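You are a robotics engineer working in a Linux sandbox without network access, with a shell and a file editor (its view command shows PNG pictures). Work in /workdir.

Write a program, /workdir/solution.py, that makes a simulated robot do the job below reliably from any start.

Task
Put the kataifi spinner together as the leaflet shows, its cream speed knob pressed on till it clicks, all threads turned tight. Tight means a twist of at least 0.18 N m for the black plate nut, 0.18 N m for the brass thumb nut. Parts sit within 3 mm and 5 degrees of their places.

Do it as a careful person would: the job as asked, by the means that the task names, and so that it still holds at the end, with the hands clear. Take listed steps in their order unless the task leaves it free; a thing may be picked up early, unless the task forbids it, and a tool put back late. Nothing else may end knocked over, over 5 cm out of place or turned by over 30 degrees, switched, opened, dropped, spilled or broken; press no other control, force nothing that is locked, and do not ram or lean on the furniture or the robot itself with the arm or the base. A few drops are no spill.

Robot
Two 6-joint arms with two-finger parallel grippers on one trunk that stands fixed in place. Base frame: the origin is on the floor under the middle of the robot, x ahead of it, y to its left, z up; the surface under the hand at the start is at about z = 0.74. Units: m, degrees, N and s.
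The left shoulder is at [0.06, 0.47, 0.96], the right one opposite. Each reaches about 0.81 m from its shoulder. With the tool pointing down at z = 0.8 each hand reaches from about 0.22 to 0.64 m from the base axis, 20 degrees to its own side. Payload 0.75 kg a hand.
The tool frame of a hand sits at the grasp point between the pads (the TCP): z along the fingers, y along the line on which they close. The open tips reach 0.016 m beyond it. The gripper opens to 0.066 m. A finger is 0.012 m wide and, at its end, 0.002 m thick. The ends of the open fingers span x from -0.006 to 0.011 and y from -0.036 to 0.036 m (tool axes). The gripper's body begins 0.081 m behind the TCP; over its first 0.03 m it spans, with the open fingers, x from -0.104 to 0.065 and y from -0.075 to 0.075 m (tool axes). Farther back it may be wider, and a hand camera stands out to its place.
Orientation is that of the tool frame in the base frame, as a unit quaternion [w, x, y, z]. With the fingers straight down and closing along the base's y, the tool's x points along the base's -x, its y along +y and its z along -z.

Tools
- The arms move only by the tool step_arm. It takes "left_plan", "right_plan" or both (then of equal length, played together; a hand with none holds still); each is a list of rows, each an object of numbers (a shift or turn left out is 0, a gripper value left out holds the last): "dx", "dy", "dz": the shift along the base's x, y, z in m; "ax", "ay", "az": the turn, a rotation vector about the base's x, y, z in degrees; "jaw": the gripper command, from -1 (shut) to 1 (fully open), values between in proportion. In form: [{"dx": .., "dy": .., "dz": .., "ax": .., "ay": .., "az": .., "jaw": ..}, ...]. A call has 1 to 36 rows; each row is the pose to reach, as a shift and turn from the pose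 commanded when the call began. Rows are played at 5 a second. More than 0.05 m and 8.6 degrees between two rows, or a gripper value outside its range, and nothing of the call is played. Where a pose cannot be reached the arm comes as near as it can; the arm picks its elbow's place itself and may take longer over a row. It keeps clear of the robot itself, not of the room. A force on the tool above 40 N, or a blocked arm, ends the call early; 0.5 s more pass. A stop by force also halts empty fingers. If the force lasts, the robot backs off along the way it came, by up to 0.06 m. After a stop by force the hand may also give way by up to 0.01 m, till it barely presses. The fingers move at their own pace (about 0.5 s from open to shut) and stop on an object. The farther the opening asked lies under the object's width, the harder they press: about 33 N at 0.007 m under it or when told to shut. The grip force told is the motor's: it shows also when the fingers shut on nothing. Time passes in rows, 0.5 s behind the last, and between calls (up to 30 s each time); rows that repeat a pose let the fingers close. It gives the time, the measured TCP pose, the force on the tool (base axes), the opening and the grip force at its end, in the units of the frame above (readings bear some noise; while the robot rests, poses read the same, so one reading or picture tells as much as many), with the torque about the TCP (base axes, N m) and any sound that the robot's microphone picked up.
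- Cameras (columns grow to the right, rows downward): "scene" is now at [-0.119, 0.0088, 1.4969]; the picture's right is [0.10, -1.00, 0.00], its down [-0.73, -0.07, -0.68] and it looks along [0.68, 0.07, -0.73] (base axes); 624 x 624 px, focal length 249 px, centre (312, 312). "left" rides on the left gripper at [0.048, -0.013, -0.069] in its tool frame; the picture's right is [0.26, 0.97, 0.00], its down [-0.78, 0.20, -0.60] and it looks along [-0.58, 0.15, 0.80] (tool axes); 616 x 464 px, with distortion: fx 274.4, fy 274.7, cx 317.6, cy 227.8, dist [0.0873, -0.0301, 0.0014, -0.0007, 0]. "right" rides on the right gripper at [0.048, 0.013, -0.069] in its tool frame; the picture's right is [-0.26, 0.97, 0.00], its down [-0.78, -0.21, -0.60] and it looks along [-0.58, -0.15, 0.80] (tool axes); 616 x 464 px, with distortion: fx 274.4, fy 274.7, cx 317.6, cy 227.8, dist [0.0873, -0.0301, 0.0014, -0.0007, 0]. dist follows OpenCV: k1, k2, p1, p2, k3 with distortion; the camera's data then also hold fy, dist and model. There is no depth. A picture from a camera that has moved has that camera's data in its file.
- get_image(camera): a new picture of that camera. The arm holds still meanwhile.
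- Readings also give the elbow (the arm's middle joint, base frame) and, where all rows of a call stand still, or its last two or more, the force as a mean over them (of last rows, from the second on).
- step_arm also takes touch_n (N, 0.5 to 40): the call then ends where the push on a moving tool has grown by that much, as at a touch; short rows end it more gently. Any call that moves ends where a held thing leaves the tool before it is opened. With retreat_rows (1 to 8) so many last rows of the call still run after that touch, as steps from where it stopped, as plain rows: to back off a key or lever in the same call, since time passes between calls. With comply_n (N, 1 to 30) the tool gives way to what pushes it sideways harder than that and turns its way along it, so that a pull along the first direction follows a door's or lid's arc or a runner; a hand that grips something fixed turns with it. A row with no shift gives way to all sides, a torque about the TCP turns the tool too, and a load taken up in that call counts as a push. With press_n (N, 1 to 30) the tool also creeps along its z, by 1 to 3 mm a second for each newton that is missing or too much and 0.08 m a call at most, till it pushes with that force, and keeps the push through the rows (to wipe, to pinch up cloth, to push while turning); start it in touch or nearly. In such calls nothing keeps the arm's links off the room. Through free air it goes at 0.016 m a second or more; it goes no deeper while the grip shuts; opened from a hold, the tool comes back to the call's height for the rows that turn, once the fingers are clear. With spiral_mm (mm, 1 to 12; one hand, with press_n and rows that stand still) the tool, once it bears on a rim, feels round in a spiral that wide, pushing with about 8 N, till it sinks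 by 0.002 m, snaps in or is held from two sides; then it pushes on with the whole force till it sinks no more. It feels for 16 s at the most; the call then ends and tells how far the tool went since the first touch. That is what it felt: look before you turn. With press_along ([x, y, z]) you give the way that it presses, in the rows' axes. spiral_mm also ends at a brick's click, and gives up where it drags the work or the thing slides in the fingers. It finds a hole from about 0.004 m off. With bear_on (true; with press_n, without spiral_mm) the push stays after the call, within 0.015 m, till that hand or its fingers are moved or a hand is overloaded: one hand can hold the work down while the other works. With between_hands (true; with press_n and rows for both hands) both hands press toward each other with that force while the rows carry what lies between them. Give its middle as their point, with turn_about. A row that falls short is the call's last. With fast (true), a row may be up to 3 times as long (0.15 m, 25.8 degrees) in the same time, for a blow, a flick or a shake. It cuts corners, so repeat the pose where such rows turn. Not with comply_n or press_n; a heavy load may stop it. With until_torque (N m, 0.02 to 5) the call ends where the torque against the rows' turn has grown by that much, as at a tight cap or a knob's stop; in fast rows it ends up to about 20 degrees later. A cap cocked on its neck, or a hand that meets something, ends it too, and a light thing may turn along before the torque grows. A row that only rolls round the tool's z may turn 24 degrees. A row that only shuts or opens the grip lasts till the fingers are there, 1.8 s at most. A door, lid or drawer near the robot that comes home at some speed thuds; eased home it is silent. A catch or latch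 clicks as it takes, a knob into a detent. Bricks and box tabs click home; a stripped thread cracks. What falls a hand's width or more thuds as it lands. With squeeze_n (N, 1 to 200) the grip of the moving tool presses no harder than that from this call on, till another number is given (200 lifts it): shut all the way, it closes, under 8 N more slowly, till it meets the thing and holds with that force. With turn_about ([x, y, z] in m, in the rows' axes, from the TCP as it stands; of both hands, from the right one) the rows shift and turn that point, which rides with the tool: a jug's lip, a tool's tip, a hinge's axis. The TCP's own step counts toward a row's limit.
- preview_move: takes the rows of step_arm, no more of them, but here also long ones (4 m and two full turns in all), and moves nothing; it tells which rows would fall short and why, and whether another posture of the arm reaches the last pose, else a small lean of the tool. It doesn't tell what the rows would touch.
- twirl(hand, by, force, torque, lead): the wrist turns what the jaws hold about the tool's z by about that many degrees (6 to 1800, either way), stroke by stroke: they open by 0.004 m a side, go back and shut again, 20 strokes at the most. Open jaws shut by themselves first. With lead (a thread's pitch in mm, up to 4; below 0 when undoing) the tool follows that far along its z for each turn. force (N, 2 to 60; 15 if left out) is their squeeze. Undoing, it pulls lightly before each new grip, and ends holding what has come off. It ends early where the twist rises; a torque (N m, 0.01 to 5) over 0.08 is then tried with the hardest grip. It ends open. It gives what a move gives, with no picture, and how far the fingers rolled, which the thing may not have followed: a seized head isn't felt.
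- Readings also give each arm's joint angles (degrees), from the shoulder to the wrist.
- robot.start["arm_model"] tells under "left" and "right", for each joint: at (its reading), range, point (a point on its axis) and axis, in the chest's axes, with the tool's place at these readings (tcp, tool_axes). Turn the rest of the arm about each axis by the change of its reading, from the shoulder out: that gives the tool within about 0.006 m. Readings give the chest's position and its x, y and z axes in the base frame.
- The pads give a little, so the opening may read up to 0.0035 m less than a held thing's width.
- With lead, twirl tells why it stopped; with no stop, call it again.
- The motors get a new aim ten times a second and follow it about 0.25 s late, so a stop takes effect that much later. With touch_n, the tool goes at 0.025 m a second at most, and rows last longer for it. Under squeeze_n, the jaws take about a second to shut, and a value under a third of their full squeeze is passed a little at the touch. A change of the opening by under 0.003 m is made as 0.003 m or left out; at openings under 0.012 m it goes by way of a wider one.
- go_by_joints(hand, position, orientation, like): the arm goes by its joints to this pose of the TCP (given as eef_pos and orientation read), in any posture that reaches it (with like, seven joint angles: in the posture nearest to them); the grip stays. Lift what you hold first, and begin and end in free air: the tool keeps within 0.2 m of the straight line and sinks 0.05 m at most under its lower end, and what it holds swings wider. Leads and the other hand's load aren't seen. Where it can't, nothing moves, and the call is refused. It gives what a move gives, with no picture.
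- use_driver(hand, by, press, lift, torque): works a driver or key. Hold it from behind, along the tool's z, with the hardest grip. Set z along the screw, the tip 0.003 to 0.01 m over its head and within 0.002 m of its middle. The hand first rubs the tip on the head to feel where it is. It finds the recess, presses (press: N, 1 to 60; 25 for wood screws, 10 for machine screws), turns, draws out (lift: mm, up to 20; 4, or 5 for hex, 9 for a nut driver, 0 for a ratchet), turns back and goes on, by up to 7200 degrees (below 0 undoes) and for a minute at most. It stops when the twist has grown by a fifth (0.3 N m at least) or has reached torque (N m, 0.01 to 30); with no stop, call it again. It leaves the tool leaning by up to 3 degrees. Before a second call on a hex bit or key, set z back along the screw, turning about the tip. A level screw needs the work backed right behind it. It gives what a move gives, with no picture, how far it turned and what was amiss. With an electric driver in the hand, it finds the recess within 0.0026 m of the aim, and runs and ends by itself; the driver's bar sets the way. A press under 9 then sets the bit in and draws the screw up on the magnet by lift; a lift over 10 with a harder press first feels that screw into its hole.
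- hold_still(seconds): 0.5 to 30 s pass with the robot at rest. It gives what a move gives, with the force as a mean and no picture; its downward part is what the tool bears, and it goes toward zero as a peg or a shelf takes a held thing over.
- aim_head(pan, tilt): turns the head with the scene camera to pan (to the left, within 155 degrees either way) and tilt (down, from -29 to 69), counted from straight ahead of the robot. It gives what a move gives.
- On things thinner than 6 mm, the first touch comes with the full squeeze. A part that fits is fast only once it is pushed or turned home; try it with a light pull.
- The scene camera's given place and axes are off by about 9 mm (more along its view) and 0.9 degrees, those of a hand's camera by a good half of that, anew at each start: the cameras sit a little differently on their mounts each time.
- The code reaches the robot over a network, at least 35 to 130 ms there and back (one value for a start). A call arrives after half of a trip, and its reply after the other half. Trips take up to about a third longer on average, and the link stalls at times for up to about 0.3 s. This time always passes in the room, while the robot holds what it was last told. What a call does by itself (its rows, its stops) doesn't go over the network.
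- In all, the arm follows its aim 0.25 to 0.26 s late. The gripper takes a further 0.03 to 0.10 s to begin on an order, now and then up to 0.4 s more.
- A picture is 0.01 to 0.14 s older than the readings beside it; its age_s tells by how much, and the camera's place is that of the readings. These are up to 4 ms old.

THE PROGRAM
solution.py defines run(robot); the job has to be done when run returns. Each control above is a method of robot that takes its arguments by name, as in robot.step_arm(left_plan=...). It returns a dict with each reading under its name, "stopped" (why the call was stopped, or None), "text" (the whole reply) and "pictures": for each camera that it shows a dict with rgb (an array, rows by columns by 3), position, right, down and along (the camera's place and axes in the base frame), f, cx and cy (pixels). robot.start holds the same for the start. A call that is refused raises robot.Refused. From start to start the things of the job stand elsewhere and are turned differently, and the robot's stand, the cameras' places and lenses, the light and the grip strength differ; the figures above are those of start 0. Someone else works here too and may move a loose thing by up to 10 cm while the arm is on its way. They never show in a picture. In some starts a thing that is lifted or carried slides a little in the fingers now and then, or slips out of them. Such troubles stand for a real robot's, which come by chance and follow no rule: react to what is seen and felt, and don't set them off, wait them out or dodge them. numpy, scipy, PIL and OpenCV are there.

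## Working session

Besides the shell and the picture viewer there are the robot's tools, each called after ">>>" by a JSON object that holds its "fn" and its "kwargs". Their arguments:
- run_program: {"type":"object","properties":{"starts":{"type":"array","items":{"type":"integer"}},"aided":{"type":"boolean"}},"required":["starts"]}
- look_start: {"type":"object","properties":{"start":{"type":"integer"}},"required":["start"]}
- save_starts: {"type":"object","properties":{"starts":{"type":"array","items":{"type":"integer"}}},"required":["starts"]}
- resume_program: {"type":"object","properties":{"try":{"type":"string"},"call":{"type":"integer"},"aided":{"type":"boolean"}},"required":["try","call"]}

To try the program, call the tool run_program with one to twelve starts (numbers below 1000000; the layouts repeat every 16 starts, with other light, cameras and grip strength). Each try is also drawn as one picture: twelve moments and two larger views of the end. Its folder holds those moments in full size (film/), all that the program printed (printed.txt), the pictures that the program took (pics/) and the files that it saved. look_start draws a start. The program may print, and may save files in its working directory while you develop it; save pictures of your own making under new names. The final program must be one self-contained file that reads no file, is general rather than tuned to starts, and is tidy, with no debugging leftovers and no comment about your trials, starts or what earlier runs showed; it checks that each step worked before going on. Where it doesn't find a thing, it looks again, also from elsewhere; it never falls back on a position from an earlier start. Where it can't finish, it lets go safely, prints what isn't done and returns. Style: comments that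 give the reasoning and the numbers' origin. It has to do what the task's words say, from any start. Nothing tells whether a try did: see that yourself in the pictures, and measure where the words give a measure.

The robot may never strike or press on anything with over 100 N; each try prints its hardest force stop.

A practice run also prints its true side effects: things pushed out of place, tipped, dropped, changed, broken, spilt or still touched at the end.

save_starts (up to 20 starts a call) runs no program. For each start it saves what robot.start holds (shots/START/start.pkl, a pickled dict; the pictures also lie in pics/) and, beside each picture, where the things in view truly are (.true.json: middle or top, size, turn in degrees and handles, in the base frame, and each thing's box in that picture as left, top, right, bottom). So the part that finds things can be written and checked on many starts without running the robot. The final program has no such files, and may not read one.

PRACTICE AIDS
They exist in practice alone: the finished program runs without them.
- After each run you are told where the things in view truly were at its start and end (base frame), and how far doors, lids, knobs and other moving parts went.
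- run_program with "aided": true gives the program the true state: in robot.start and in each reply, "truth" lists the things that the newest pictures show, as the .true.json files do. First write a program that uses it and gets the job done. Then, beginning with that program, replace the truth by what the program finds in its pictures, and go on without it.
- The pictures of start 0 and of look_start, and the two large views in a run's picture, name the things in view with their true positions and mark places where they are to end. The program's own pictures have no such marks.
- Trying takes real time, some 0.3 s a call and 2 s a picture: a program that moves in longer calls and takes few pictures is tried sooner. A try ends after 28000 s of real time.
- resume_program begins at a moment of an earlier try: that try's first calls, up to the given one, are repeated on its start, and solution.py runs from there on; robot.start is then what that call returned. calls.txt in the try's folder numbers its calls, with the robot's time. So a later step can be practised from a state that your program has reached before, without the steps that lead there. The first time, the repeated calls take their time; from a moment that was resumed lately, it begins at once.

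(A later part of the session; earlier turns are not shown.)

```bash
cd /workdir && ls src dev && wc -l src/*.py dev/*.py
```

```text
dev:
S.py
armfit.py
boxcal.py
build.sh
bundle.py
dbg.py
dev
eng0.py
fing.py
fingfit.py
kin0.py
lib0.py
lib1.py
mock.py
mounts.pkl
ov.py
runs
sheet.py
shots
t.py
t2.py
t3.py
v

src:
a_math.py
b_arm.py
c_shapes.py
d_vision.py
e_calib.py
f_parts.py
g_room.py
h_job.py
i_job.py
    86 src/a_math.py
   238 src/b_arm.py
   245 src/c_shapes.py
   233 src/d_vision.py
   143 src/e_calib.py
   159 src/f_parts.py
   233 src/g_room.py
   171 src/h_job.py
   105 src/i_job.py
    96 dev/S.py
    34 dev/armfit.py
    46 dev/boxcal.py
   118 dev/bundle.py
    28 dev/dbg.py
   118 dev/eng0.py
    11 dev/fing.py
    52 dev/fingfit.py
    13 dev/kin0.py
    47 dev/lib0.py
    63 dev/lib1.py
    29 dev/mock.py
    20 dev/ov.py
    24 dev/sheet.py
    11 dev/t.py
    12 dev/t2.py
    23 dev/t3.py
  2358 total
```

```bash
cd /workdir && cat src/a_*.py src/b_*.py src/c_*.py
```

```text
import functools

import cv2
import numpy as np
from scipy.linalg import block_diag
from scipy.spatial import ConvexHull
from scipy.spatial.transform import Rotation

cv2.setNumThreads(1)

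# ----------------------------------------------------------------------------
# Poses. Lengths are in metres and angles in degrees; a pose is a 4 x 4 matrix.
# ----------------------------------------------------------------------------

MM = 0.001
X, Y, Z = np.eye(3)


def unit(v):
    return v / (np.linalg.norm(v, axis=-1, keepdims=True) + 1e-15)


def norm(v):
    return np.linalg.norm(v, axis=-1)


def turn(vector):
    """The rotation matrix of a rotation vector."""
    return cv2.Rodrigues(np.radians(np.asarray(vector, float)))[0]


def turn_vector(R):
    return Rotation.from_matrix(R).as_rotvec(degrees=True)


def pose(p=(0, 0, 0), R=np.eye(3)):
    T = np.eye(4)
    T[:3, :3], T[:3, 3] = R, p
    return T


def spin(vector):
    return pose(R=turn(vector))


def nudge(x):
    """The pose of a small change: a shift and a rotation vector in radians."""
    return pose(x[:3], turn(np.degrees(x[3:])))


def change(T):
    """The inverse of nudge."""
    return np.r_[T[:3, 3], np.radians(turn_vector(T[:3, :3]))]


def inv(T):
    return pose(-T[:3, :3].T @ T[:3, 3], T[:3, :3].T)


def apply(T, points):
    return np.asarray(points) @ T[:3, :3].T + T[:3, 3]


def raised(T, height):
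    return pose(height * Z) @ T


def flat(x, y, z, yaw=0.0):
    return pose([x, y, z], turn(yaw * Z))


def yaw_of(T):
    return np.degrees(np.arctan2(T[1, 0], T[0, 0]))


def angle(u, v):
    return np.degrees(np.arccos(np.clip(unit(u) @ unit(v), -1, 1)))


def wrap(a, period=360):
    return (a + period / 2) % period - period / 2


def sigmoid(x):
    return 1 / (1 + np.exp(-np.clip(x, -30, 30)))


# ----------------------------------------------------------------------------
# The arms. The link lengths are those of robot.start["arm_model"]. The six
# joints here are: waist, shoulder, elbow, forearm roll, wrist pitch, hand roll.
# ----------------------------------------------------------------------------

SIDE = {"left": 1, "right": -1}
UPPER_ARM = np.array([0.06, 0, 0.3])
FOREARM = 0.3
HAND = 0.1998
FULL_OPENING = 0.066

# The joints' ranges, less room for the reading errors. The elbow stays bent and
# the wrist pitched, because a straight joint loses a direction of movement.
JOINT_LOW = np.array([-100, -70, 32, -160, 16, -163])
JOINT_HIGH = np.array([100, 65, 160, 160, 116, 163])

# A joint starts to move once its command leads it by FRICTION degrees, and it
# hangs SAG degrees under its command for each N m of weight that it bears.
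FRICTION = np.array([0.25, 0.6, 0.55, 0.15, 0.15, 0.15])
SAG = np.array([0, 0.115, 0.125, 0.3, 0.3, 0])


def shoulder(hand):
    return np.array([0.06, 0.47 * SIDE[hand], 0.96])


def chain(hand, q):
    """A point on each joint's axis, the axes, and the tool's pose."""
    R, axes = np.eye(3), []
    for k, (a, axis) in enumerate(zip(q, (Z, Y, Y, Z, Y, Z))):
        axes.append(R @ axis)
        R = R @ turn(a * axis)
        if k == 1:
            elbow = shoulder(hand) + R @ UPPER_ARM
    wrist = elbow + FOREARM * axes[3]
    points = [shoulder(hand)] * 2 + [elbow] + [wrist] * 3
    return np.array(points), np.array(axes), pose(wrist + HAND * R[:, 2], R)


def forward(hand, q):
    return chain(hand, q)[2]


def jacobian(hand, q):
    """The tool's shift (m) and turn (radians) for one degree of each joint."""
    points, axes, T = chain(hand, q)
    return np.radians(np.r_[np.cross(axes, T[:3, 3] - points).T, axes.T])


def inverse(hand, T):
    """The joints for one tool pose or a stack of them; NaN where out of reach."""
    w = T[..., :3, 3] - HAND * T[..., :3, 2] - shoulder(hand)
    upper, crook = norm(UPPER_ARM), np.arctan2(UPPER_ARM[0], UPPER_ARM[2])
    with np.errstate(invalid="ignore"):
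        bend = np.arccos((norm(w) ** 2 - upper**2 - FOREARM**2) / (2 * upper * FOREARM))
    waist = np.arctan2(w[..., 1], w[..., 0])
    pitch = np.arctan2(norm(w[..., :2]), w[..., 2])
    pitch -= np.arctan2(FOREARM * np.sin(bend), upper + FOREARM * np.cos(bend))
    c, s, cp, sp = np.cos(waist), np.sin(waist), np.cos(pitch + bend), np.sin(pitch + bend)
    rows = [[c * cp, s * cp, -sp], [-s, c, 0 * c], [c * sp, s * sp, cp]]
    M = np.stack([np.stack(r, -1) for r in rows], -2) @ T[..., :3, :3]
    wrist = [np.arctan2(M[..., 1, 2], M[..., 0, 2]), np.arccos(np.clip(M[..., 2, 2], -1, 1)),
             np.arctan2(M[..., 2, 1], -M[..., 2, 0])]
    return np.degrees(np.stack([waist, pitch - crook, bend + crook] + wrist, -1))


def weight_torques(hand, q):
    """The torque of the links' weight on each joint; the masses (kg) are estimates."""
    points, axes, T = chain(hand, q)
    _, base, elbow, wrist = points[:4]
    masses = [(0.8, base + 0.7 * (elbow - base), 2), (0.87, elbow + 0.55 * (wrist - elbow), 3),
              (1.1, wrist + 0.09 * T[:3, 2], 5)]
    torque = np.zeros(6)
    for mass, centre, n in masses:
        torque[:n] += (np.cross(centre - points[:n], -9.81 * mass * Z) * axes[:n]).sum(1)
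    return torque


class Trouble(Exception):
    """A step did not work as planned."""


class Arm:
    """Moves one arm. Its methods speak of true joints: the readings plus the offsets."""

    def __init__(self, link, hand):
        self.link, self.hand = link, hand
        self.offsets = np.zeros(6)
        self.root = np.eye(4)  # how the whole arm stands off its drawn place
        self.edges = np.array([-FRICTION, FRICTION])  # the lead needed to go down, up
        self.command = None  # the commanded pose, where it is known
        self.signs = np.array([-SIDE[hand], 1, 1, -SIDE[hand], 1, -SIDE[hand]])

    def reading(self, name):
        return self.link.readings[f"{self.hand}_{name}"]

    def read_joints(self, T=None):
        """The joint readings, refined by the tool's pose, which is told more finely."""
        q = self.signs * np.array(self.reading("joint angles"))[[0, 1, 3, 4, 5, 6]]
        if T is None:
            R = Rotation.from_quat(np.roll(self.reading("orientation"), -1)).as_matrix()
            T = pose(self.reading("eef_pos"), R)
        F = forward(self.hand, q)
        miss = np.r_[T[:3, 3] - F[:3, 3], np.radians(turn_vector(T[:3, :3] @ F[:3, :3].T))]
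        weight = 1 / np.repeat([0.05 * MM, np.radians(0.035)], 3)
        J = jacobian(self.hand, q) * weight[:, None]
        return q + np.linalg.solve(J.T @ J + np.eye(6) / 0.05**2, J.T @ (miss * weight))

    @property
    def joints(self):
        return self.read_joints() + self.offsets

    @property
    def tool(self):
        return self.forward(self.joints)

    @property
    def opening(self):
        return self.reading("opening")

    def forward(self, q):
        return self.root @ forward(self.hand, q)

    def inverse(self, T):
        return inverse(self.hand, inv(self.root) @ T)

    def aim_for(self, q, way):
        """The joint command that brings the arm to q, coming from q - way."""
        share = np.clip(way / 0.06, -1, 1) / 2 + 0.5
        lead = self.edges[0] * (1 - share) + self.edges[1] * share
        return q - self.offsets - SAG * weight_torques(self.hand, q) + lead

    def send(self, aim):
        """One short move by go_by_joints, which is absolute and steadier than rows."""
        T = forward(self.hand, aim)
        quaternion = np.roll(Rotation.from_matrix(T[:3, :3]).as_quat(), 1)
        reply = self.link.call("go_by_joints", hand=self.hand, position=T[:3, 3].tolist(),
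                               orientation=quaternion.tolist(),
                               like=np.insert(aim * self.signs, 2, 0).tolist())
        self.command = None if reply["stopped"] else T
        return reply

    def step(self, q, learn=True):
        """A short move to q. In free air, what it misses by corrects the next one."""
        way = q - self.joints
        reply = self.send(self.aim_for(q, way))
        if learn:
            miss = np.clip(q - self.joints, -0.5, 0.5) * (np.abs(way) > 0.04)
            self.edges += miss * np.where([way < 0, way > 0], 0.5, 0.3)
        return reply

    def play(self, aims, **options):
        """Plays joint commands as rows of step_arm; tells why it was stopped, if it was."""
        if self.command is None:
            self.send(self.aim_for(self.joints, np.zeros(6)))
        poses = [forward(self.hand, aim) for aim in aims]
        while poses:
            start = self.command
            if start is None:
                return "the arm did not come to rest"
            turns = [turn_vector(T[:3, :3] @ start[:3, :3].T) for T in poses[:36]]
            # A rotation vector is unique only under half a turn.
            n = next((k for k, t in enumerate(turns) if norm(t) > 150), len(turns))
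            rows = [dict(zip(("dx", "dy", "dz", "ax", "ay", "az"), np.r_[(T - start)[:3, 3], t].tolist()))
                    for T, t in zip(poses[:n], turns)]
            reply = self.link.call("step_arm", **{f"{self.hand}_plan": rows}, **options)
            self.command, poses = poses[n - 1], poses[n:]
            if reply["stopped"] or "out of reach" in reply["text"]:
                self.command = None
                return reply["stopped"] or "a pose was out of reach"
        return None

    def follow(self, path, pace=1.0, **options):
        """Goes through the true joints in path, at this share of the rows' top speed."""
        here, aims = self.joints, []
        last = forward(self.hand, self.aim_for(here, np.zeros(6)))
        for q in path:
            n = int(np.ceil(max(np.abs(q - here).max() / 10, 1)))
            while True:
                leg = [self.aim_for(here + (q - here) * k / n, (q - here) / n) for k in range(1, n + 1)]
                poses = [last] + [forward(self.hand, aim) for aim in leg]
                # A row may be 50 mm and 8.6 degrees long; the first also takes up the friction.
                size = max(max(norm((B - A)[:3, 3]) / 0.04, norm(turn_vector(B[:3, :3] @ A[:3, :3].T)) / 7.5)
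                           for A, B in zip(poses, poses[1:]))
                if size <= pace or n > 200:
                    break
                n = max(n + 1, int(n * min(size / pace, 2)))
            aims, here, last = aims + leg, q, poses[-1]
        if self.command is not None:
            first = forward(self.hand, aims[0])
            gap = change(inv(self.command) @ first)
            if norm(gap[:3]) > 0.049 or np.degrees(norm(gap[3:])) > 8.5:
                self.command = None
        return self.play(aims, **options)

    def slide(self, T, pace=0.35):
        """Takes the tool along a straight line to T, to within about a millimetre."""
        here = self.tool
        way = change(inv(here) @ T)
        n = int(max(norm(way[:3]) / 0.012, np.degrees(norm(way[3:])) / 6)) + 1
        path = self.inverse(np.array([here @ nudge(way * k / n) for k in range(1, n + 1)]))
        if np.isnan(path).any():
            raise Trouble("a place is out of reach")
        stopped = self.follow(path, pace) if n > 1 else self.step(path[-1])["stopped"]
        if stopped:
            raise Trouble(stopped)

    def settle(self, T, sideways=0.6 * MM, upright=1.5 * MM, tries=5):
        """Steps toward T until the tool is this near to it; each step scatters anew."""
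        for _ in range(tries):
            miss = (self.tool - T)[:3, 3]
            if norm(miss[:2]) < sideways and abs(miss[2]) < upright:
                return
            self.slide(T)

    def set_opening(self, width, **options):
        jaw = float(np.clip(2 * width / FULL_OPENING - 1, -1, 1))
        if self.link.call("step_arm", **{f"{self.hand}_plan": [{"jaw": jaw}]}, **options)["stopped"]:
            self.command = None


class Link:
    """The robot, with the newest readings and all that the microphone has heard."""

    def __init__(self, robot):
        self.robot, self.readings, self.replies = robot, robot.start, []

    def call(self, name, **arguments):
        try:
            reply = getattr(self.robot, name)(**arguments)
        except self.robot.Refused as refusal:
            raise Trouble(f"{name} was refused: {refusal}") from None
        if "left_eef_pos" in reply:
            self.readings = reply
            self.replies.append(reply["text"])
        return reply


# ----------------------------------------------------------------------------
# Shapes. All sizes here are in mm and were measured in the cameras' pictures.
# A part's frame has its origin under its middle, z up and x along its length.
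# ----------------------------------------------------------------------------

TABLE = 0.74


def hull(points):
    """A convex solid, as the normals and offsets of its faces."""
    faces = np.unique(ConvexHull(points).equations.round(9), axis=0)
    return faces[:, :3], -faces[:, 3]


def placed(solids, T):
    return [(N @ T[:3, :3].T, d + N @ T[:3, :3].T @ T[:3, 3]) for N, d in solids]


def crosses(eye, points, solids, shrink=0.0):
    """Which of the sight lines from eye to the points pass through a solid."""
    hit = np.zeros(len(points), bool)
    for N, d in solids:
        a, b = N @ eye - d + shrink, points @ N.T - d + shrink
        with np.errstate(all="ignore"):
            t = a / (a - b)
        enter = np.where((a > 0) & (b < a), t, 0).max(1)
        leave = np.where((b > 0) & (b > a), t, 1).min(1)
        hit |= (enter < leave) & ~((a > 0) & (b > 0)).any(1)
    return hit


class Shape:
    """A thing's edges, to be found in pictures, and the convex solids that it fills.

    An edge point has a tangent, the normals of the two faces that meet there, the
    radius by which it is rounded, and the colour of what lies inside it.
    """

    def __init__(self, colour=""):
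        self.colour = colour
        self.edges, self.colours = np.zeros((0, 13)), np.zeros(0, str)
        self.solids, self.skin = [], np.zeros((0, 3))

    def edge(self, points, tangent, a, b, radius=0, colour=None):
        one = np.ones((len(points), 1))
        rows = np.c_[points * MM, one * tangent, one * a, one * b, one[:, 0] * radius * MM]
        self.edges = np.r_[self.edges, rows]
        self.colours = np.r_[self.colours, [self.colour if colour is None else colour] * len(points)]
        return self

    def line(self, p, q, a, b, radius=0, colour=None, n=None):
        p, q = np.array(p, float), np.array(q, float)
        n = n or int(np.clip(np.sqrt(norm(q - p) * 2), 2, 26))
        share = (np.arange(n) + 0.5) / n
        radius = np.interp(share, [0, 1], np.broadcast_to(radius, 2))
        return self.edge(p + share[:, None] * (q - p), unit(q - p), a, b, radius, colour)

    def block(self, low, high, radius=0):
        """The solid of a box, without edges."""
        low, high = np.array(low) * MM, np.array(high) * MM
        N = np.r_[np.eye(3), -np.eye(3)]
        if radius:
            N = np.r_[N, [unit(np.roll([a * u, b * (3 - u), 0], k))
                          for k in range(3) for a in (-1, 1) for b in (-1, 1) for u in (1, 2)]]
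        half = (high - low) / 2 - radius * MM
        self.solids.append((N, N @ (low + high) / 2 + np.abs(N) @ half + radius * MM))
        axes = [np.linspace(a, b, 2 + int((b - a) / 0.016)) for a, b in zip(low, high)]
        grid = np.stack(np.meshgrid(*axes), -1).reshape(-1, 3)
        self.skin = np.r_[self.skin, grid[((grid == low) | (grid == high)).any(1)]]
        return self

    def box(self, low, high, radius=0, foot=False):
        """A box with its edges. Those at its foot lie in shadow and are mostly left out."""
        middle, half = np.add(low, high) / 2, np.subtract(high, low) / 2 - radius
        for k in range(3):
            along = np.eye(3)[k] * max(half[k] - 1, 0.5)
            for a in (np.eye(3)[k - 1], -np.eye(3)[k - 1]):
                for b in (np.eye(3)[k - 2], -np.eye(3)[k - 2]):
                    if foot or a[2] + b[2] >= 0:
                        centre = middle + (a + b) * half
                        self.line(centre - along, centre + along, a, b, radius)
        return self.block(low, high, radius)

    def rim(self, radius, z, at=(0, 0), up=1, rounding=0, colour=None):
        u = circle(int(np.clip(6 * np.sqrt(radius), 12, 60)))
        points = u * (radius - rounding) + [*at, z - up * rounding]
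        return self.edge(points, np.cross(Z, u), up * Z, u, rounding, colour)

    def flank(self, radius, z0, z1, at=(0, 0), colour=None):
        """The outline of a cylinder, or of a cone if radius is a pair."""
        for a, b in ((X, Y), (Y, -X), (-X, -Y), (-Y, X)):
            self.line([*at, z0], [*at, z1], a, b, radius, colour)
        return self

    def drum(self, radius, z0, z1, at=(0, 0)):
        """The solid of a cylinder, without edges."""
        u = circle(16)
        self.solids.append((np.r_[u, [Z, -Z]], np.r_[u @ [*at, 0] + 0.985 * radius, z1, -z0] * MM))
        u = circle(int(np.clip(radius / 2, 6, 40)))
        for z in np.linspace(z0, z1, 2 + int((z1 - z0) / 16)):
            self.skin = np.r_[self.skin, (u * radius + [*at, z]) * MM]
        return self

    def hole(self, radius, z, at=(0, 0), colour="hole"):
        u = circle(12)
        return self.edge(u * radius + [*at, z], np.cross(Z, u), Z, Z - 0.01 * u, 0, colour)

    def square_hole(self, side, z, colour="hole"):
        for u in (X, Y, -X, -Y):
            middle, v = z * Z + u * side / 2, np.cross(Z, u) * side * 0.38
            self.line(middle - v, middle + v, Z, Z - 0.01 * u, 0, colour, n=6)
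        return self

    @property
    def middle(self):
        return (self.skin.min(0) + self.skin.max(0)) / 2

    def outline(self, eye):
        """Seen from eye: each edge's point, tangent, outward side, whether it shows at
        all, and whether it is a border of the thing rather than a crease in it."""
        P, T, A, B = (self.edges[:, k:k + 3] for k in (0, 3, 6, 9))
        radius, view = self.edges[:, 12:], eye - P
        facing_a, facing_b = (A * view).sum(1), (B * view).sum(1)
        across = view - T * (view * T).sum(1, keepdims=True)
        out = np.cross(T, unit(across))
        is_hole = (A * B).sum(1, keepdims=True) > 0.9
        out *= np.sign((out * np.where(is_hole, B - A, A + B)).sum(1, keepdims=True) + 1e-12)
        sine = np.minimum(radius / (norm(across)[:, None] + 1e-9), 0.99)
        points = P + radius * (out * np.sqrt(1 - sine**2) + unit(across) * sine)
        border = facing_a * facing_b < 0
        crease = (radius[:, 0] == 0) & (facing_a > 0) & (facing_b > 0)
        return points, T, out, border | crease, border


def circle(n):
    t = (np.arange(n) + 0.5) * 2 * np.pi / n
    return np.c_[np.cos(t), np.sin(t), 0 * t]


BASE_TOP, POST_TOP, SPINDLE_TOP = 50, 151, 97.6
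POSTS = (-140, 140)
SHAFT, SHAFT_TOP = (125, -72), 66
NOZZLE_HOLES = (-86, -61, -36, 36, 61, 86)
RACK_HOLES, RACK_TOP = (-90, -54, -18, 18, 54, 90), 38
NOZZLE_NECK = 34.2


def base_box():
    return Shape("teal").box([-159.5, -104.65, 0], [159.5, 104.65, BASE_TOP], 6)


def base_shape():
    s = base_box()
    for x in POSTS:
        s.flank(3.8, POST_TOP - 45, POST_TOP - 3, (x, 0), "").drum(4, BASE_TOP, POST_TOP, (x, 0))
        s.rim(3.8, POST_TOP, (x, 0), rounding=1.2, colour="")
    s.flank(3.8, 87, SPINDLE_TOP - 2, colour="").rim(3.8, SPINDLE_TOP, rounding=1.2, colour="")
    return s.block([-5, -5, BASE_TOP], [5, 5, 85.4]).drum(4, 85, SPINDLE_TOP)


def rack_shape():
    s = Shape("rack").box([-115, -24, 0], [115, 24, RACK_TOP])
    for x in RACK_HOLES:
        s.hole(4.1, RACK_TOP, (x, 0))
    return s


def round_shape(colour, radius, height, top=0, foot=0):
    """A cylinder whose upper and lower rims are rounded by top and foot."""
    s = Shape(colour).rim(radius, height, rounding=top).rim(radius, 0, up=-1, rounding=foot)
    return s.flank(radius, foot, height - top).drum(radius, 0, height)


def plate_shape():
    s = round_shape("copper", 105, 6).square_hole(10.8, 22)
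    return s.rim(15.3, 22, colour="").flank(15.3, 8, 22, colour="").drum(15.3, 6, 22)


def sleeve_shape():
    return Shape().rim(11, 62, colour="steel").hole(4.45, 62).flank(10.9, 5, 62).drum(11, 0, 62)


def nozzle_shape():
    s = Shape("brass").rim(7.1, 48, rounding=3.5).rim(7.1, 34.2, up=-1).flank(7.1, 34.2, 44.5)
    s.flank(3.75, 12, 33).flank((1.15, 3.75), 0, 12).rim(1.2, 0, up=-1, rounding=0.7)
    return s.drum(7, 34, 48).drum(3.7, 9, 34).drum(2, 0, 9)


def bar_shape():
    s = Shape("steel").box([-155, -20, 0], [155, 20, 10])
    for x in POSTS + NOZZLE_HOLES:
        s.hole(4.4 if x in POSTS else 4.0, 10, (x, 0))
    return s


def hopper_shape():
    s = Shape("white").block([-155, -26, 0], [155, 26, 14])
    for k in (-1, 1):
        s.block([-100, 24 * k - 2, 14], [100, 24 * k + 2, 56]).block([98 * k - 2, -26, 14], [98 * k + 2, 26, 56])
        s.line([-99, 26 * k, 56], [99, 26 * k, 56], Z, k * Y).line([100 * k, -25, 56], [100 * k, 25, 56], Z, k * X)
        s.line([-94, 22 * k, 56], [94, 22 * k, 56], Z, -k * Y).line([96 * k, -20, 56], [96 * k, 20, 56], Z, -k * X)
        s.hole(4.4, 14, (140 * k, 0)).line([155 * k, -25, 14], [155 * k, 25, 14], Z, k * X)
        for y in (-26, 26):
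            s.line([102 * k, y, 14], [154 * k, y, 14], Z, np.sign(y) * Y)
    for x in NOZZLE_HOLES:
        s.hole(8.8, 14, (x, 0))
    return s


def lid_shape():
    s = Shape("teal").box([-100, -26, 6.3], [100, 26, 10]).block([-95, -21, 0], [95, 21, 6])
    s.colour = ""
    return s.box([-21, -7, 10], [21, 7, 28], 2)


BASE_BOX = base_box()
SHAPES = {
    "base": base_shape(),
    "rack": rack_shape(),
    "hub": round_shape("black", 22, 14).square_hole(10.8, 14, ""),
    "plate": plate_shape(),
    "plate nut": round_shape("black", 14.8, 17.7, 4.3, 2),
    "sleeve": sleeve_shape(),
    "bar": bar_shape(),
    "nozzle": nozzle_shape(),
    "hopper": hopper_shape(),
    "thumb nut": round_shape("brass", 13.3, 23.2, 3.8, 2.1),
    "lid": lid_shape(),
    "knob": round_shape("cream", 15.7, 20, 4.3, 2.2),
}


def finger_corners(opening, side):
    """The corners of a finger's blade and of its knuckle, in the tool's frame."""
    blade = [[x, y, 16] for x in (-2.1, 7.7) for y in (0, 2.5)]
    blade += [[x, y, -45] for x in (-24, 20.5) for y in (4, 29)]
    knuckle = [[x, y, z] for y in (2, 34)
               for x, z in ((15, -36), (30, -41), (39, -52), (39, -80), (-35, -80), (-24, -45))]
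    return [(np.array(c) * MM + opening / 2 * Y) * [1, side, 1] for c in (blade, knuckle)]


def finger_solids(opening):
    return [hull(c) for side in (-1, 1) for c in finger_corners(opening, side)]
```

```bash
cd /workdir && cat src/d_*.py src/e_*.py
```

```text
# ----------------------------------------------------------------------------
# Pictures. A pose is found by fitting a shape's edges to the edges in a picture.
# ----------------------------------------------------------------------------


def drawn_mount(hand):
    """The hand camera in the tool's frame, as the robot's description gives it."""
    s = SIDE[hand]
    axes = [[0.256 * s, -0.7757, -0.5769], [0.9667, 0.2054 * s, 0.1528 * s], [0, -0.5967, 0.8024]]
    return pose([0.0478, -0.0126 * s, -0.069], Rotation.from_matrix(axes).as_matrix())


def chroma(rgb):
    """Red and blue against green, and the brightness, as logarithms: shade changes only the last."""
    log = np.log(rgb + 6.0)
    return log[..., 0] - log[..., 1], log[..., 2] - log[..., 1], log[..., 1]


WOOD = np.array([0.28, -0.41, 4.75])  # the table's chroma under a middling light


def ramp(x, zero, one):
    return np.clip((x - zero) / (one - zero), 0, 1)


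class View:
    """One picture, with its camera's true pose as far as that is known."""

    def __init__(self, picture):
        self.image = cv2.GaussianBlur(np.asarray(picture["rgb"], np.float32), (0, 0), 0.6)
        self.K = np.array([[picture["f"], 0, picture["cx"]],
                           [0, picture.get("fy", picture["f"]), picture["cy"]], [0, 0, 1]])
        self.dist = np.array(picture.get("dist", [0] * 5), float)
        axes = np.c_[picture["right"], picture["down"], picture["along"]]
        self.camera = pose(picture["position"], Rotation.from_matrix(axes).as_matrix())
        self.blocked = np.zeros(self.image.shape[:2], np.uint8)
        self.wood = WOOD

    def pixels(self, U):
        """Where points, given in the camera's axes, lie in the picture."""
        depth = np.maximum(U[..., 2], 1e-4)
        x, y = U[..., 0] / depth, U[..., 1] / depth
        r = np.minimum(x * x + y * y, 2.6)  # the lens's polynomial folds over beyond the corners
        k1, k2, p1, p2 = self.dist[:4]
        scale = 1 + k1 * r + k2 * r * r
        u = x * scale + 2 * p1 * x * y + p2 * (r + 2 * x * x)
        v = y * scale + p1 * (r + 2 * y * y) + 2 * p2 * x * y
        return np.stack([u, v], -1) * np.diag(self.K)[:2] + self.K[:2, 2]

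    def rays(self, pixels):
        """The pixels' directions in the camera's axes, with a depth of one."""
        pixels = np.array(pixels, float).reshape(-1, 1, 2)
        xy = cv2.undistortPointsIter(pixels, self.K, self.dist, None, None, (3, 12, 1e-9))[:, 0]
        return np.c_[xy, np.ones(len(xy))]

    def grid(self, step):
        height, width = self.blocked.shape
        return np.stack(np.meshgrid(np.arange(0, width, step), np.arange(0, height, step)), -1) + (step - 1) / 2

    def sample(self, image, pixels, how=cv2.INTER_LINEAR, outside=0):
        at = (pixels[None] if pixels.ndim == 2 else pixels).astype(np.float32)
        values = cv2.remap(image, at[..., 0], at[..., 1], how, borderValue=outside)
        return values[0] if pixels.ndim == 2 else values

    def free(self, pixels):
        return self.sample(self.blocked, pixels, cv2.INTER_NEAREST, 1) == 0

    def block(self, solids):
        """Marks what these solids, given in the camera's axes, hide."""
        grid = self.grid(4)
        hidden = crosses(np.zeros(3), self.rays(grid), solids).reshape(grid.shape[:2]).astype(np.uint8)
        hidden = cv2.resize(hidden, self.blocked.shape[::-1], interpolation=cv2.INTER_NEAREST)
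        self.blocked = cv2.dilate(hidden, np.ones((5, 5), np.uint8))

    def likeness(self, colour, rgb):
        """From 0 to 1: how well these pixels fit one of the job's colours."""
        if colour == "finger":
            return sigmoid((85 - rgb.max(-1)) / 8)
        # All is reckoned against the table's wood, which takes out the camera's colour cast.
        red, blue, light = (c - w for c, w in zip(chroma(rgb), self.wood))
        teal = ramp(-red, 0.33, 0.52)
        grey = (1 - teal) * ramp(blue - red, 0.08, 0.33)
        return {
            "": lambda: np.ones(red.shape),
            "teal": lambda: teal,
            "black": lambda: np.maximum(grey * ramp(-light, 0.0, 0.35), ramp(-light, 0.9, 1.2)),
            "grey": lambda: grey,
            "steel": lambda: grey * ramp(light, -0.7, -0.35),
            "white": lambda: grey * ramp(light, -0.5, 0.0),
            "cream": lambda: (1 - teal) * ramp(blue - red + light, 0.25, 0.6) * ramp(blue - red, 0.05, 0.18),
            "copper": lambda: ramp(red, 0.18, 0.3) * ramp(blue, -0.5, -0.3),
            "rack": lambda: ramp(red + blue, 0.08, 0.18) * ramp(blue, -0.1, -0.02) * ramp(red, 0, 0.08),
            "brass": lambda: ramp(-blue - 0.3 * np.maximum(red, 0), 0.12, 0.35),
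        }[colour]()

    def judge(self, colour, border, inside, outside):
        """How well a step from inside to outside fits an edge of this colour."""
        if colour == "hole":
            return outside.sum(-1) < inside.sum(-1)
        if colour == "":
            return np.ones(inside.shape[:2])
        within, beyond = self.likeness(colour, inside), self.likeness(colour, outside)
        if colour == "finger":
            return within * (outside.sum(-1) > 1.25 * inside.sum(-1)) * sigmoid((outside.max(-1) - 55) / 8)
        if colour == "white":
            return within * (inside.sum(-1) > outside.sum(-1))
        if colour in ("cream", "steel"):  # their upright faces are as dull as the wood
            return np.maximum(within, 0.3) * (1 - 0.7 * border * beyond)
        return within * (1 - border * beyond)

    def find_edges(self, shape, T, reach, hiding=()):
        """Searches reach pixels across each edge of shape, whose pose in the camera is T.

        Returns the edge points that should show, and for each the image line that
        was found (as a plane through the camera) and its weight, 0 if there is none.
        """
        points, tangents, outward, shows, border = shape.outline(inv(T)[:3, 3])
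        U = apply(T, points)
        i = np.flatnonzero(shows & (U[:, 2] > 0.015) & (norm(U[:, :2]) < 1.5 * U[:, 2]))
        i = i[~crosses(np.zeros(3), U[i], placed(shape.solids, T) + list(hiding), 0.8 * MM)]
        i = i[self.free(self.pixels(U[i]))] if len(i) else i
        if not len(i):
            return i, np.zeros((0, 3)), np.zeros(0)
        U, at = U[i], self.pixels(U[i])
        along = unit(self.pixels(U + 1e-4 * tangents[i] @ T[:3, :3].T) - at)
        across = along[:, ::-1] * [-1, 1]
        across *= np.sign(((self.pixels(U + 1e-4 * outward[i] @ T[:3, :3].T) - at) * across).sum(1) + 1e-15)[:, None]
        steps = np.arange(-reach - 3, reach + 3.1, 0.5)
        track = at[:, None] + steps[:, None] * across[:, None]
        profile = sum(self.sample(self.image, track + k * along[:, None]) for k in (-1, 0, 1)) / 3
        inner = (track > 2).all(-1) & (track < np.array(self.blocked.shape[::-1]) - 3).all(-1)
        clear = self.free(track) & inner
        steps, slope = steps[6:-6], norm(profile[:, 7:-5] - profile[:, 5:-7])
        score = slope * (1 - 0.5 * (steps / reach) ** 2) * (clear[:, 1:-11] & clear[:, 11:-1])
        for colour in set(shape.colours[i]):
            k = shape.colours[i] == colour
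            score[k] *= self.judge(colour, border[i][k, None], profile[k, 1:-11], profile[k, 11:-1])
        score[:, 1:-1] *= (slope[:, 1:-1] >= slope[:, 2:]) & (slope[:, 1:-1] > slope[:, :-2])
        rows, best = np.arange(len(i)), score[:, 1:-1].argmax(1) + 1
        a, b, c = (slope[rows, best + k] for k in (-1, 0, 1))
        shift = steps[best] + np.clip(0.25 * (a - c) / np.minimum(a - 2 * b + c, -1e-6), -0.25, 0.25)
        found = at + shift[:, None] * across
        planes = np.cross(self.rays(found), self.rays(found + along))
        strength = score[rows, best]
        # A step of 2.5 grey levels is above the grain; one of 15 is as sure as any.
        return i, planes / norm(planes[:, :2])[:, None], (strength > 2.5) * np.minimum(strength / 15, 1)


def wood_in(views):
    """The chroma of the table's top, which fills most of what these views show of its plane."""
    samples = []
    for view in views:
        pixels = view.grid(8).reshape(-1, 2)
        rays = view.rays(pixels) @ view.camera[:3, :3].T
        x = view.camera[0, 3] + rays[:, 0] * (TABLE - view.camera[2, 3]) / np.minimum(rays[:, 2], -1e-3)
        pixels = pixels[view.free(pixels) & (x > 0.26) & (x < 0.68)]
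        samples.append(np.stack(chroma(view.sample(view.image, pixels)), -1))
    samples = np.concatenate(samples)
    return np.median(samples[(samples[:, 0] > -0.05) & (samples[:, 1] < -0.12)], 0)


class Fit:
    """A pose fitted to pictures. Each sighting is the shape, a view, its camera's pose in
    the frame in which the pose is wanted, and the solids in that frame that may hide it.

    spread is the covariance of the first guess, in the shape's own axes. Afterwards
    share tells how many of the edge points in sight were found where they should be.
    """

    def __init__(self, guess, spread, sightings, reaches):
        self.pose, prior = guess, np.linalg.inv(spread)
        for reach in reaches:
            found = [view.find_edges(shape, inv(camera) @ self.pose, reach, placed(hiding, inv(camera)))
                     for shape, view, camera, hiding in sightings]
            width = max(0.45, reach / 4)
            for _ in range(4):
                miss, J, weight = map(np.concatenate, zip(*(
                    self.misses(shape, view, inv(camera) @ self.pose, *edges)
                    for (shape, view, camera, _), edges in zip(sightings, found))))
                robust = weight / (1 + (miss / width) ** 2) ** 2 / width**2
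                self.information = J.T @ (robust[:, None] * J)
                slope = J.T @ (robust * miss) + prior @ change(inv(guess) @ self.pose)
                self.pose = self.pose @ nudge(-np.linalg.solve(self.information + prior, slope))
        self.count = int(((np.abs(miss) < 1) & (weight > 0)).sum())
        self.share = self.count / max(len(miss), 1)

    @staticmethod
    def misses(shape, view, T, index, planes, weight):
        """How many pixels each edge point lies off its line, and how that changes with the pose."""
        points = shape.outline(inv(T)[:3, 3])[0][index]
        U = apply(T, points)
        miss = (U * planes).sum(1) / U[:, 2]
        slope = (planes - miss[:, None] * Z) / U[:, 2:] @ T[:3, :3]
        return view.K[0, 0] * miss, view.K[0, 0] * np.c_[slope, np.cross(points, slope)], weight


def spread_of(shift, rotation):
    """A covariance from standard deviations in mm and degrees, one or three of each."""
    return np.diag(np.r_[np.broadcast_to(shift, 3) * MM, np.radians(np.broadcast_to(rotation, 3))] ** 2)


def carry_over(T):
    """Turns a small change, given in the axes of T, into the axes in which T is given."""
    R = T[:3, :3]
    return np.block([[R, np.cross(T[:3, 3], R.T).T], [np.zeros((3, 3)), R]])


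def cover_teal(view, guess, spread, rng):
    """The base's pose in the camera at which its box covers most teal and least else."""
    # About 20 samples along the base, out to half a metre from where it should be.
    step = int(np.clip(view.K[0, 0] * 0.016 / norm(guess[:3, 3]), 3, 14))
    pixels = view.grid(step).reshape(-1, 2)
    pixels = pixels[norm(pixels - view.pixels(guess[:3, 3])) < 31 * step]
    pixels = pixels[view.free(pixels)]
    gain = view.likeness("teal", view.sample(view.image, pixels)) - 0.5
    rays = view.rays(pixels).astype(np.float32)
    corners = np.array([[-158, -103, 0], [158, 103, BASE_TOP - 1]]) * MM

    def covered(x):
        T = inv(guess @ nudge(x))
        low, high = ((corners - T[:3, 3]).astype(np.float32)[:, None] / (rays @ T[:3, :3].T.astype(np.float32) + 1e-9))
        return gain[np.maximum(np.minimum(low, high).max(1), 0) < np.maximum(low, high).min(1)].sum()

    mean, prior = np.zeros(6), np.linalg.inv(spread)
    scatter = spread
    for _ in range(6):
        trials = np.r_[[mean], rng.multivariate_normal(mean, scatter, 160)]
        scores = [covered(x) - 0.3 * x @ prior @ x for x in trials]
        best = trials[np.argsort(scores)[-16:]]
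        mean, scatter = best[-4:].mean(0), np.cov(best.T) + 0.15 * scatter
    return guess @ nudge(mean)


# ----------------------------------------------------------------------------
# Calibration. The hands lie degrees off their readings, and the holes leave
# 0.4 mm of play. So each camera first finds its place from the fingers in its
# picture, and each arm its joints' errors from views of the spinner's base.
# ----------------------------------------------------------------------------


def finger_edges(opening):
    """The three sharp edges of each finger that its camera sees against the table."""
    s = Shape("finger")
    for side in (-1, 1):
        def at(x, y, z):
            return [x, side * (y + opening / MM / 2), z]

        s.line(at(-3.4, 0.36, 12.3), at(-23.87, 6.0, -45), -X, -side * Y, n=22)
        s.line(at(0.2, 0, 16), at(4.8, 0, 16), Z, -side * Y, n=5)
        s.line(at(8.24, 3.61, 13.2), at(17.13, 21.83, -30), unit(np.array([0, side, 0.42])), unit(np.array([1, 0, 0.2])), n=22)
    return s


class Eye:
    """A hand's camera."""

    def __init__(self, arm):
        self.arm = arm
        self.mount = drawn_mount(arm.hand)
        self.wood = WOOD

    def look(self, picture=None):
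        arm = self.arm
        view = View(picture or arm.link.call("get_image", camera=arm.hand)["pictures"][arm.hand])
        view.eye, view.read, view.opening = self, arm.read_joints(), arm.opening
        self.locate(view)
        view.block([(N, d + MM) for N, d in placed(finger_solids(view.opening), inv(self.mount))])
        return view

    def locate(self, view):
        view.tool = self.arm.forward(view.read + self.arm.offsets)
        view.camera, view.wood = view.tool @ self.mount, self.wood

    def find_mount(self, views):
        """Fits the camera's place to the fingers; views of two openings tell their distance."""
        drawn = drawn_mount(self.arm.hand)
        # The description's "half of 9 mm and 0.9 degrees, more along the view".
        spread = carry_over(drawn) @ spread_of([3.5, 3.5, 7], 0.35) @ carry_over(drawn).T
        guess, reaches = inv(drawn), (40, 30, 20, 12, 8, 5, 3, 2)
        masks = [view.blocked for view in views]
        for view in views:
            view.blocked = np.zeros_like(view.blocked)
        fit = Fit(guess, spread, [(finger_edges(v.opening), v, np.eye(4), ()) for v in views], reaches)
        for view, mask in zip(views, masks):
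            view.blocked = mask
        if fit.share > 0.4:
            self.mount = inv(fit.pose)
            # The fingers' measured edges are good to about 0.2 mm themselves.
            in_tool = np.linalg.inv(fit.information + np.linalg.inv(spread)) + spread_of(0.2, 0.05)
            self.mount_found = self.mount
            self.mount_spread = carry_over(fit.pose) @ in_tool @ carry_over(fit.pose).T
        return fit.share > 0.4


class Calibration:
    """A least squares fit of both arms' errors to views of things that lie flat on the table.

    An arm has 18 unknowns: its joints' offsets, its root's pose and its camera's mount.
    A thing has three: its place and its turn.
    """

    def __init__(self, eyes):
        self.eyes, self.things, self.sightings = eyes, [], []
        joints = np.diag([1.5, 1.5, 1.5, 4, 4, 4]) ** 2  # degrees: "mostly 2 to 6" at the hand
        self.spread = block_diag(*(block for eye in eyes for block in (joints, spread_of(3, 0.4), eye.mount_spread)))
        self.prior, self.x = np.linalg.inv(self.spread), np.zeros(36)

    def add_thing(self, thing):
        spread = np.diag([0.02, 0.02, np.radians(3)]) ** 2
        self.prior, self.spread = block_diag(self.prior, np.linalg.inv(spread)), block_diag(self.spread, spread)
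        self.x = np.r_[self.x, 0, 0, 0]
        self.things.append((thing, thing.pose))

    def predict(self, view, number):
        """A thing's pose in the camera, its change with the unknowns, and the view's own scatter."""
        arm, k, thing = view.eye.arm, 18 * self.eyes.index(view.eye), self.things[number][0]
        points, axes, tool = chain(arm.hand, view.read + arm.offsets)
        T, root = inv(arm.root @ tool @ view.eye.mount) @ thing.pose, inv(thing.pose) @ arm.root
        J, carry = np.zeros((6, len(self.x))), carry_over(inv(T))
        J[:, k:k + 6] = -carry_over(root) @ np.radians(np.c_[np.cross(points, axes), axes].T)
        J[:, k + 6:k + 12] = -carry_over(root @ pose(shoulder(arm.hand)))
        J[:, k + 12:k + 18] = -carry
        J[[0, 1, 5], 36 + 3 * number + np.arange(3)] = 1
        return T, J, carry @ spread_of(0.25, 0.04) @ carry.T

    def add_base_view(self, view, rng):
        """Takes in the base's box, which is thing 0; its thin posts could still be mistaken."""
        guess, J, own = self.predict(view, 0)
        spread = J @ self.spread @ J.T + 16 * own
        if np.trace(spread[:3, :3]) > (4 * MM) ** 2:
            guess = cover_teal(view, guess, spread, rng)
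        fit = Fit(guess, 4 * spread, [(BASE_BOX, view, np.eye(4), ())], (16, 10, 6, 3, 2))
        if fit.share < 0.5 or fit.count < 25:
            return False
        self.sightings.append((view, 0, BASE_BOX, view.find_edges(BASE_BOX, fit.pose, 2)))
        for width in (100, 30, 10, 3, 1, 1):
            self.solve(width)
        return True

    def refine(self, views, reaches, shapes=None):
        """Searches all things' edges anew in all views, ever nearer to where they should be."""
        for reach in reaches:
            self.sightings = []
            for view in views:
                view.eye.locate(view)
                hiding = [placed(thing.solids, inv(view.camera)) for thing, _ in self.things]
                for number, (thing, _) in enumerate(self.things):
                    shape, T = shapes[number] if shapes else thing.shape, inv(view.camera) @ thing.pose
                    if norm(T[:3, 3]) < 0.55:
                        edges = view.find_edges(shape, T, reach, sum(hiding[:number] + hiding[number + 1:], []))
                        if (edges[2] > 0).sum() > max(10, 0.4 * len(edges[2])):
                            self.sightings.append((view, number, shape, edges))
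            for _ in range(3):
                self.solve(max(0.45, reach / 4))
        for view in views:
            view.eye.locate(view)

    def solve(self, width):
        """One step of the fit; edges more than width pixels off count ever less."""
        H, slope = self.prior.copy(), self.prior @ self.x
        for view, number, shape, edges in self.sightings:
            T, J, own = self.predict(view, number)
            miss, K, weight = Fit.misses(shape, view, T, *edges)
            robust = weight / (1 + (miss / width) ** 2) ** 2  # for edges good to a pixel
            information = K.T @ (robust[:, None] * K)
            through = J.T @ np.linalg.inv(np.eye(6) + information @ own)
            H, slope = H + through @ information @ J, slope + through @ K.T @ (robust * miss)
        self.spread = np.linalg.inv(H)
        self.x = self.x - self.spread @ slope
        for eye, x in zip(self.eyes, self.x[:36].reshape(2, 3, 6)):
            origin = pose(shoulder(eye.arm.hand))
            eye.arm.offsets, eye.arm.root = x[0].copy(), origin @ nudge(x[1]) @ inv(origin)
            eye.mount = eye.mount_found @ nudge(x[2])
        for (thing, guess), x in zip(self.things, self.x[36:].reshape(-1, 3)):
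            thing.pose = guess @ flat(x[0], x[1], 0, np.degrees(x[2]))
```

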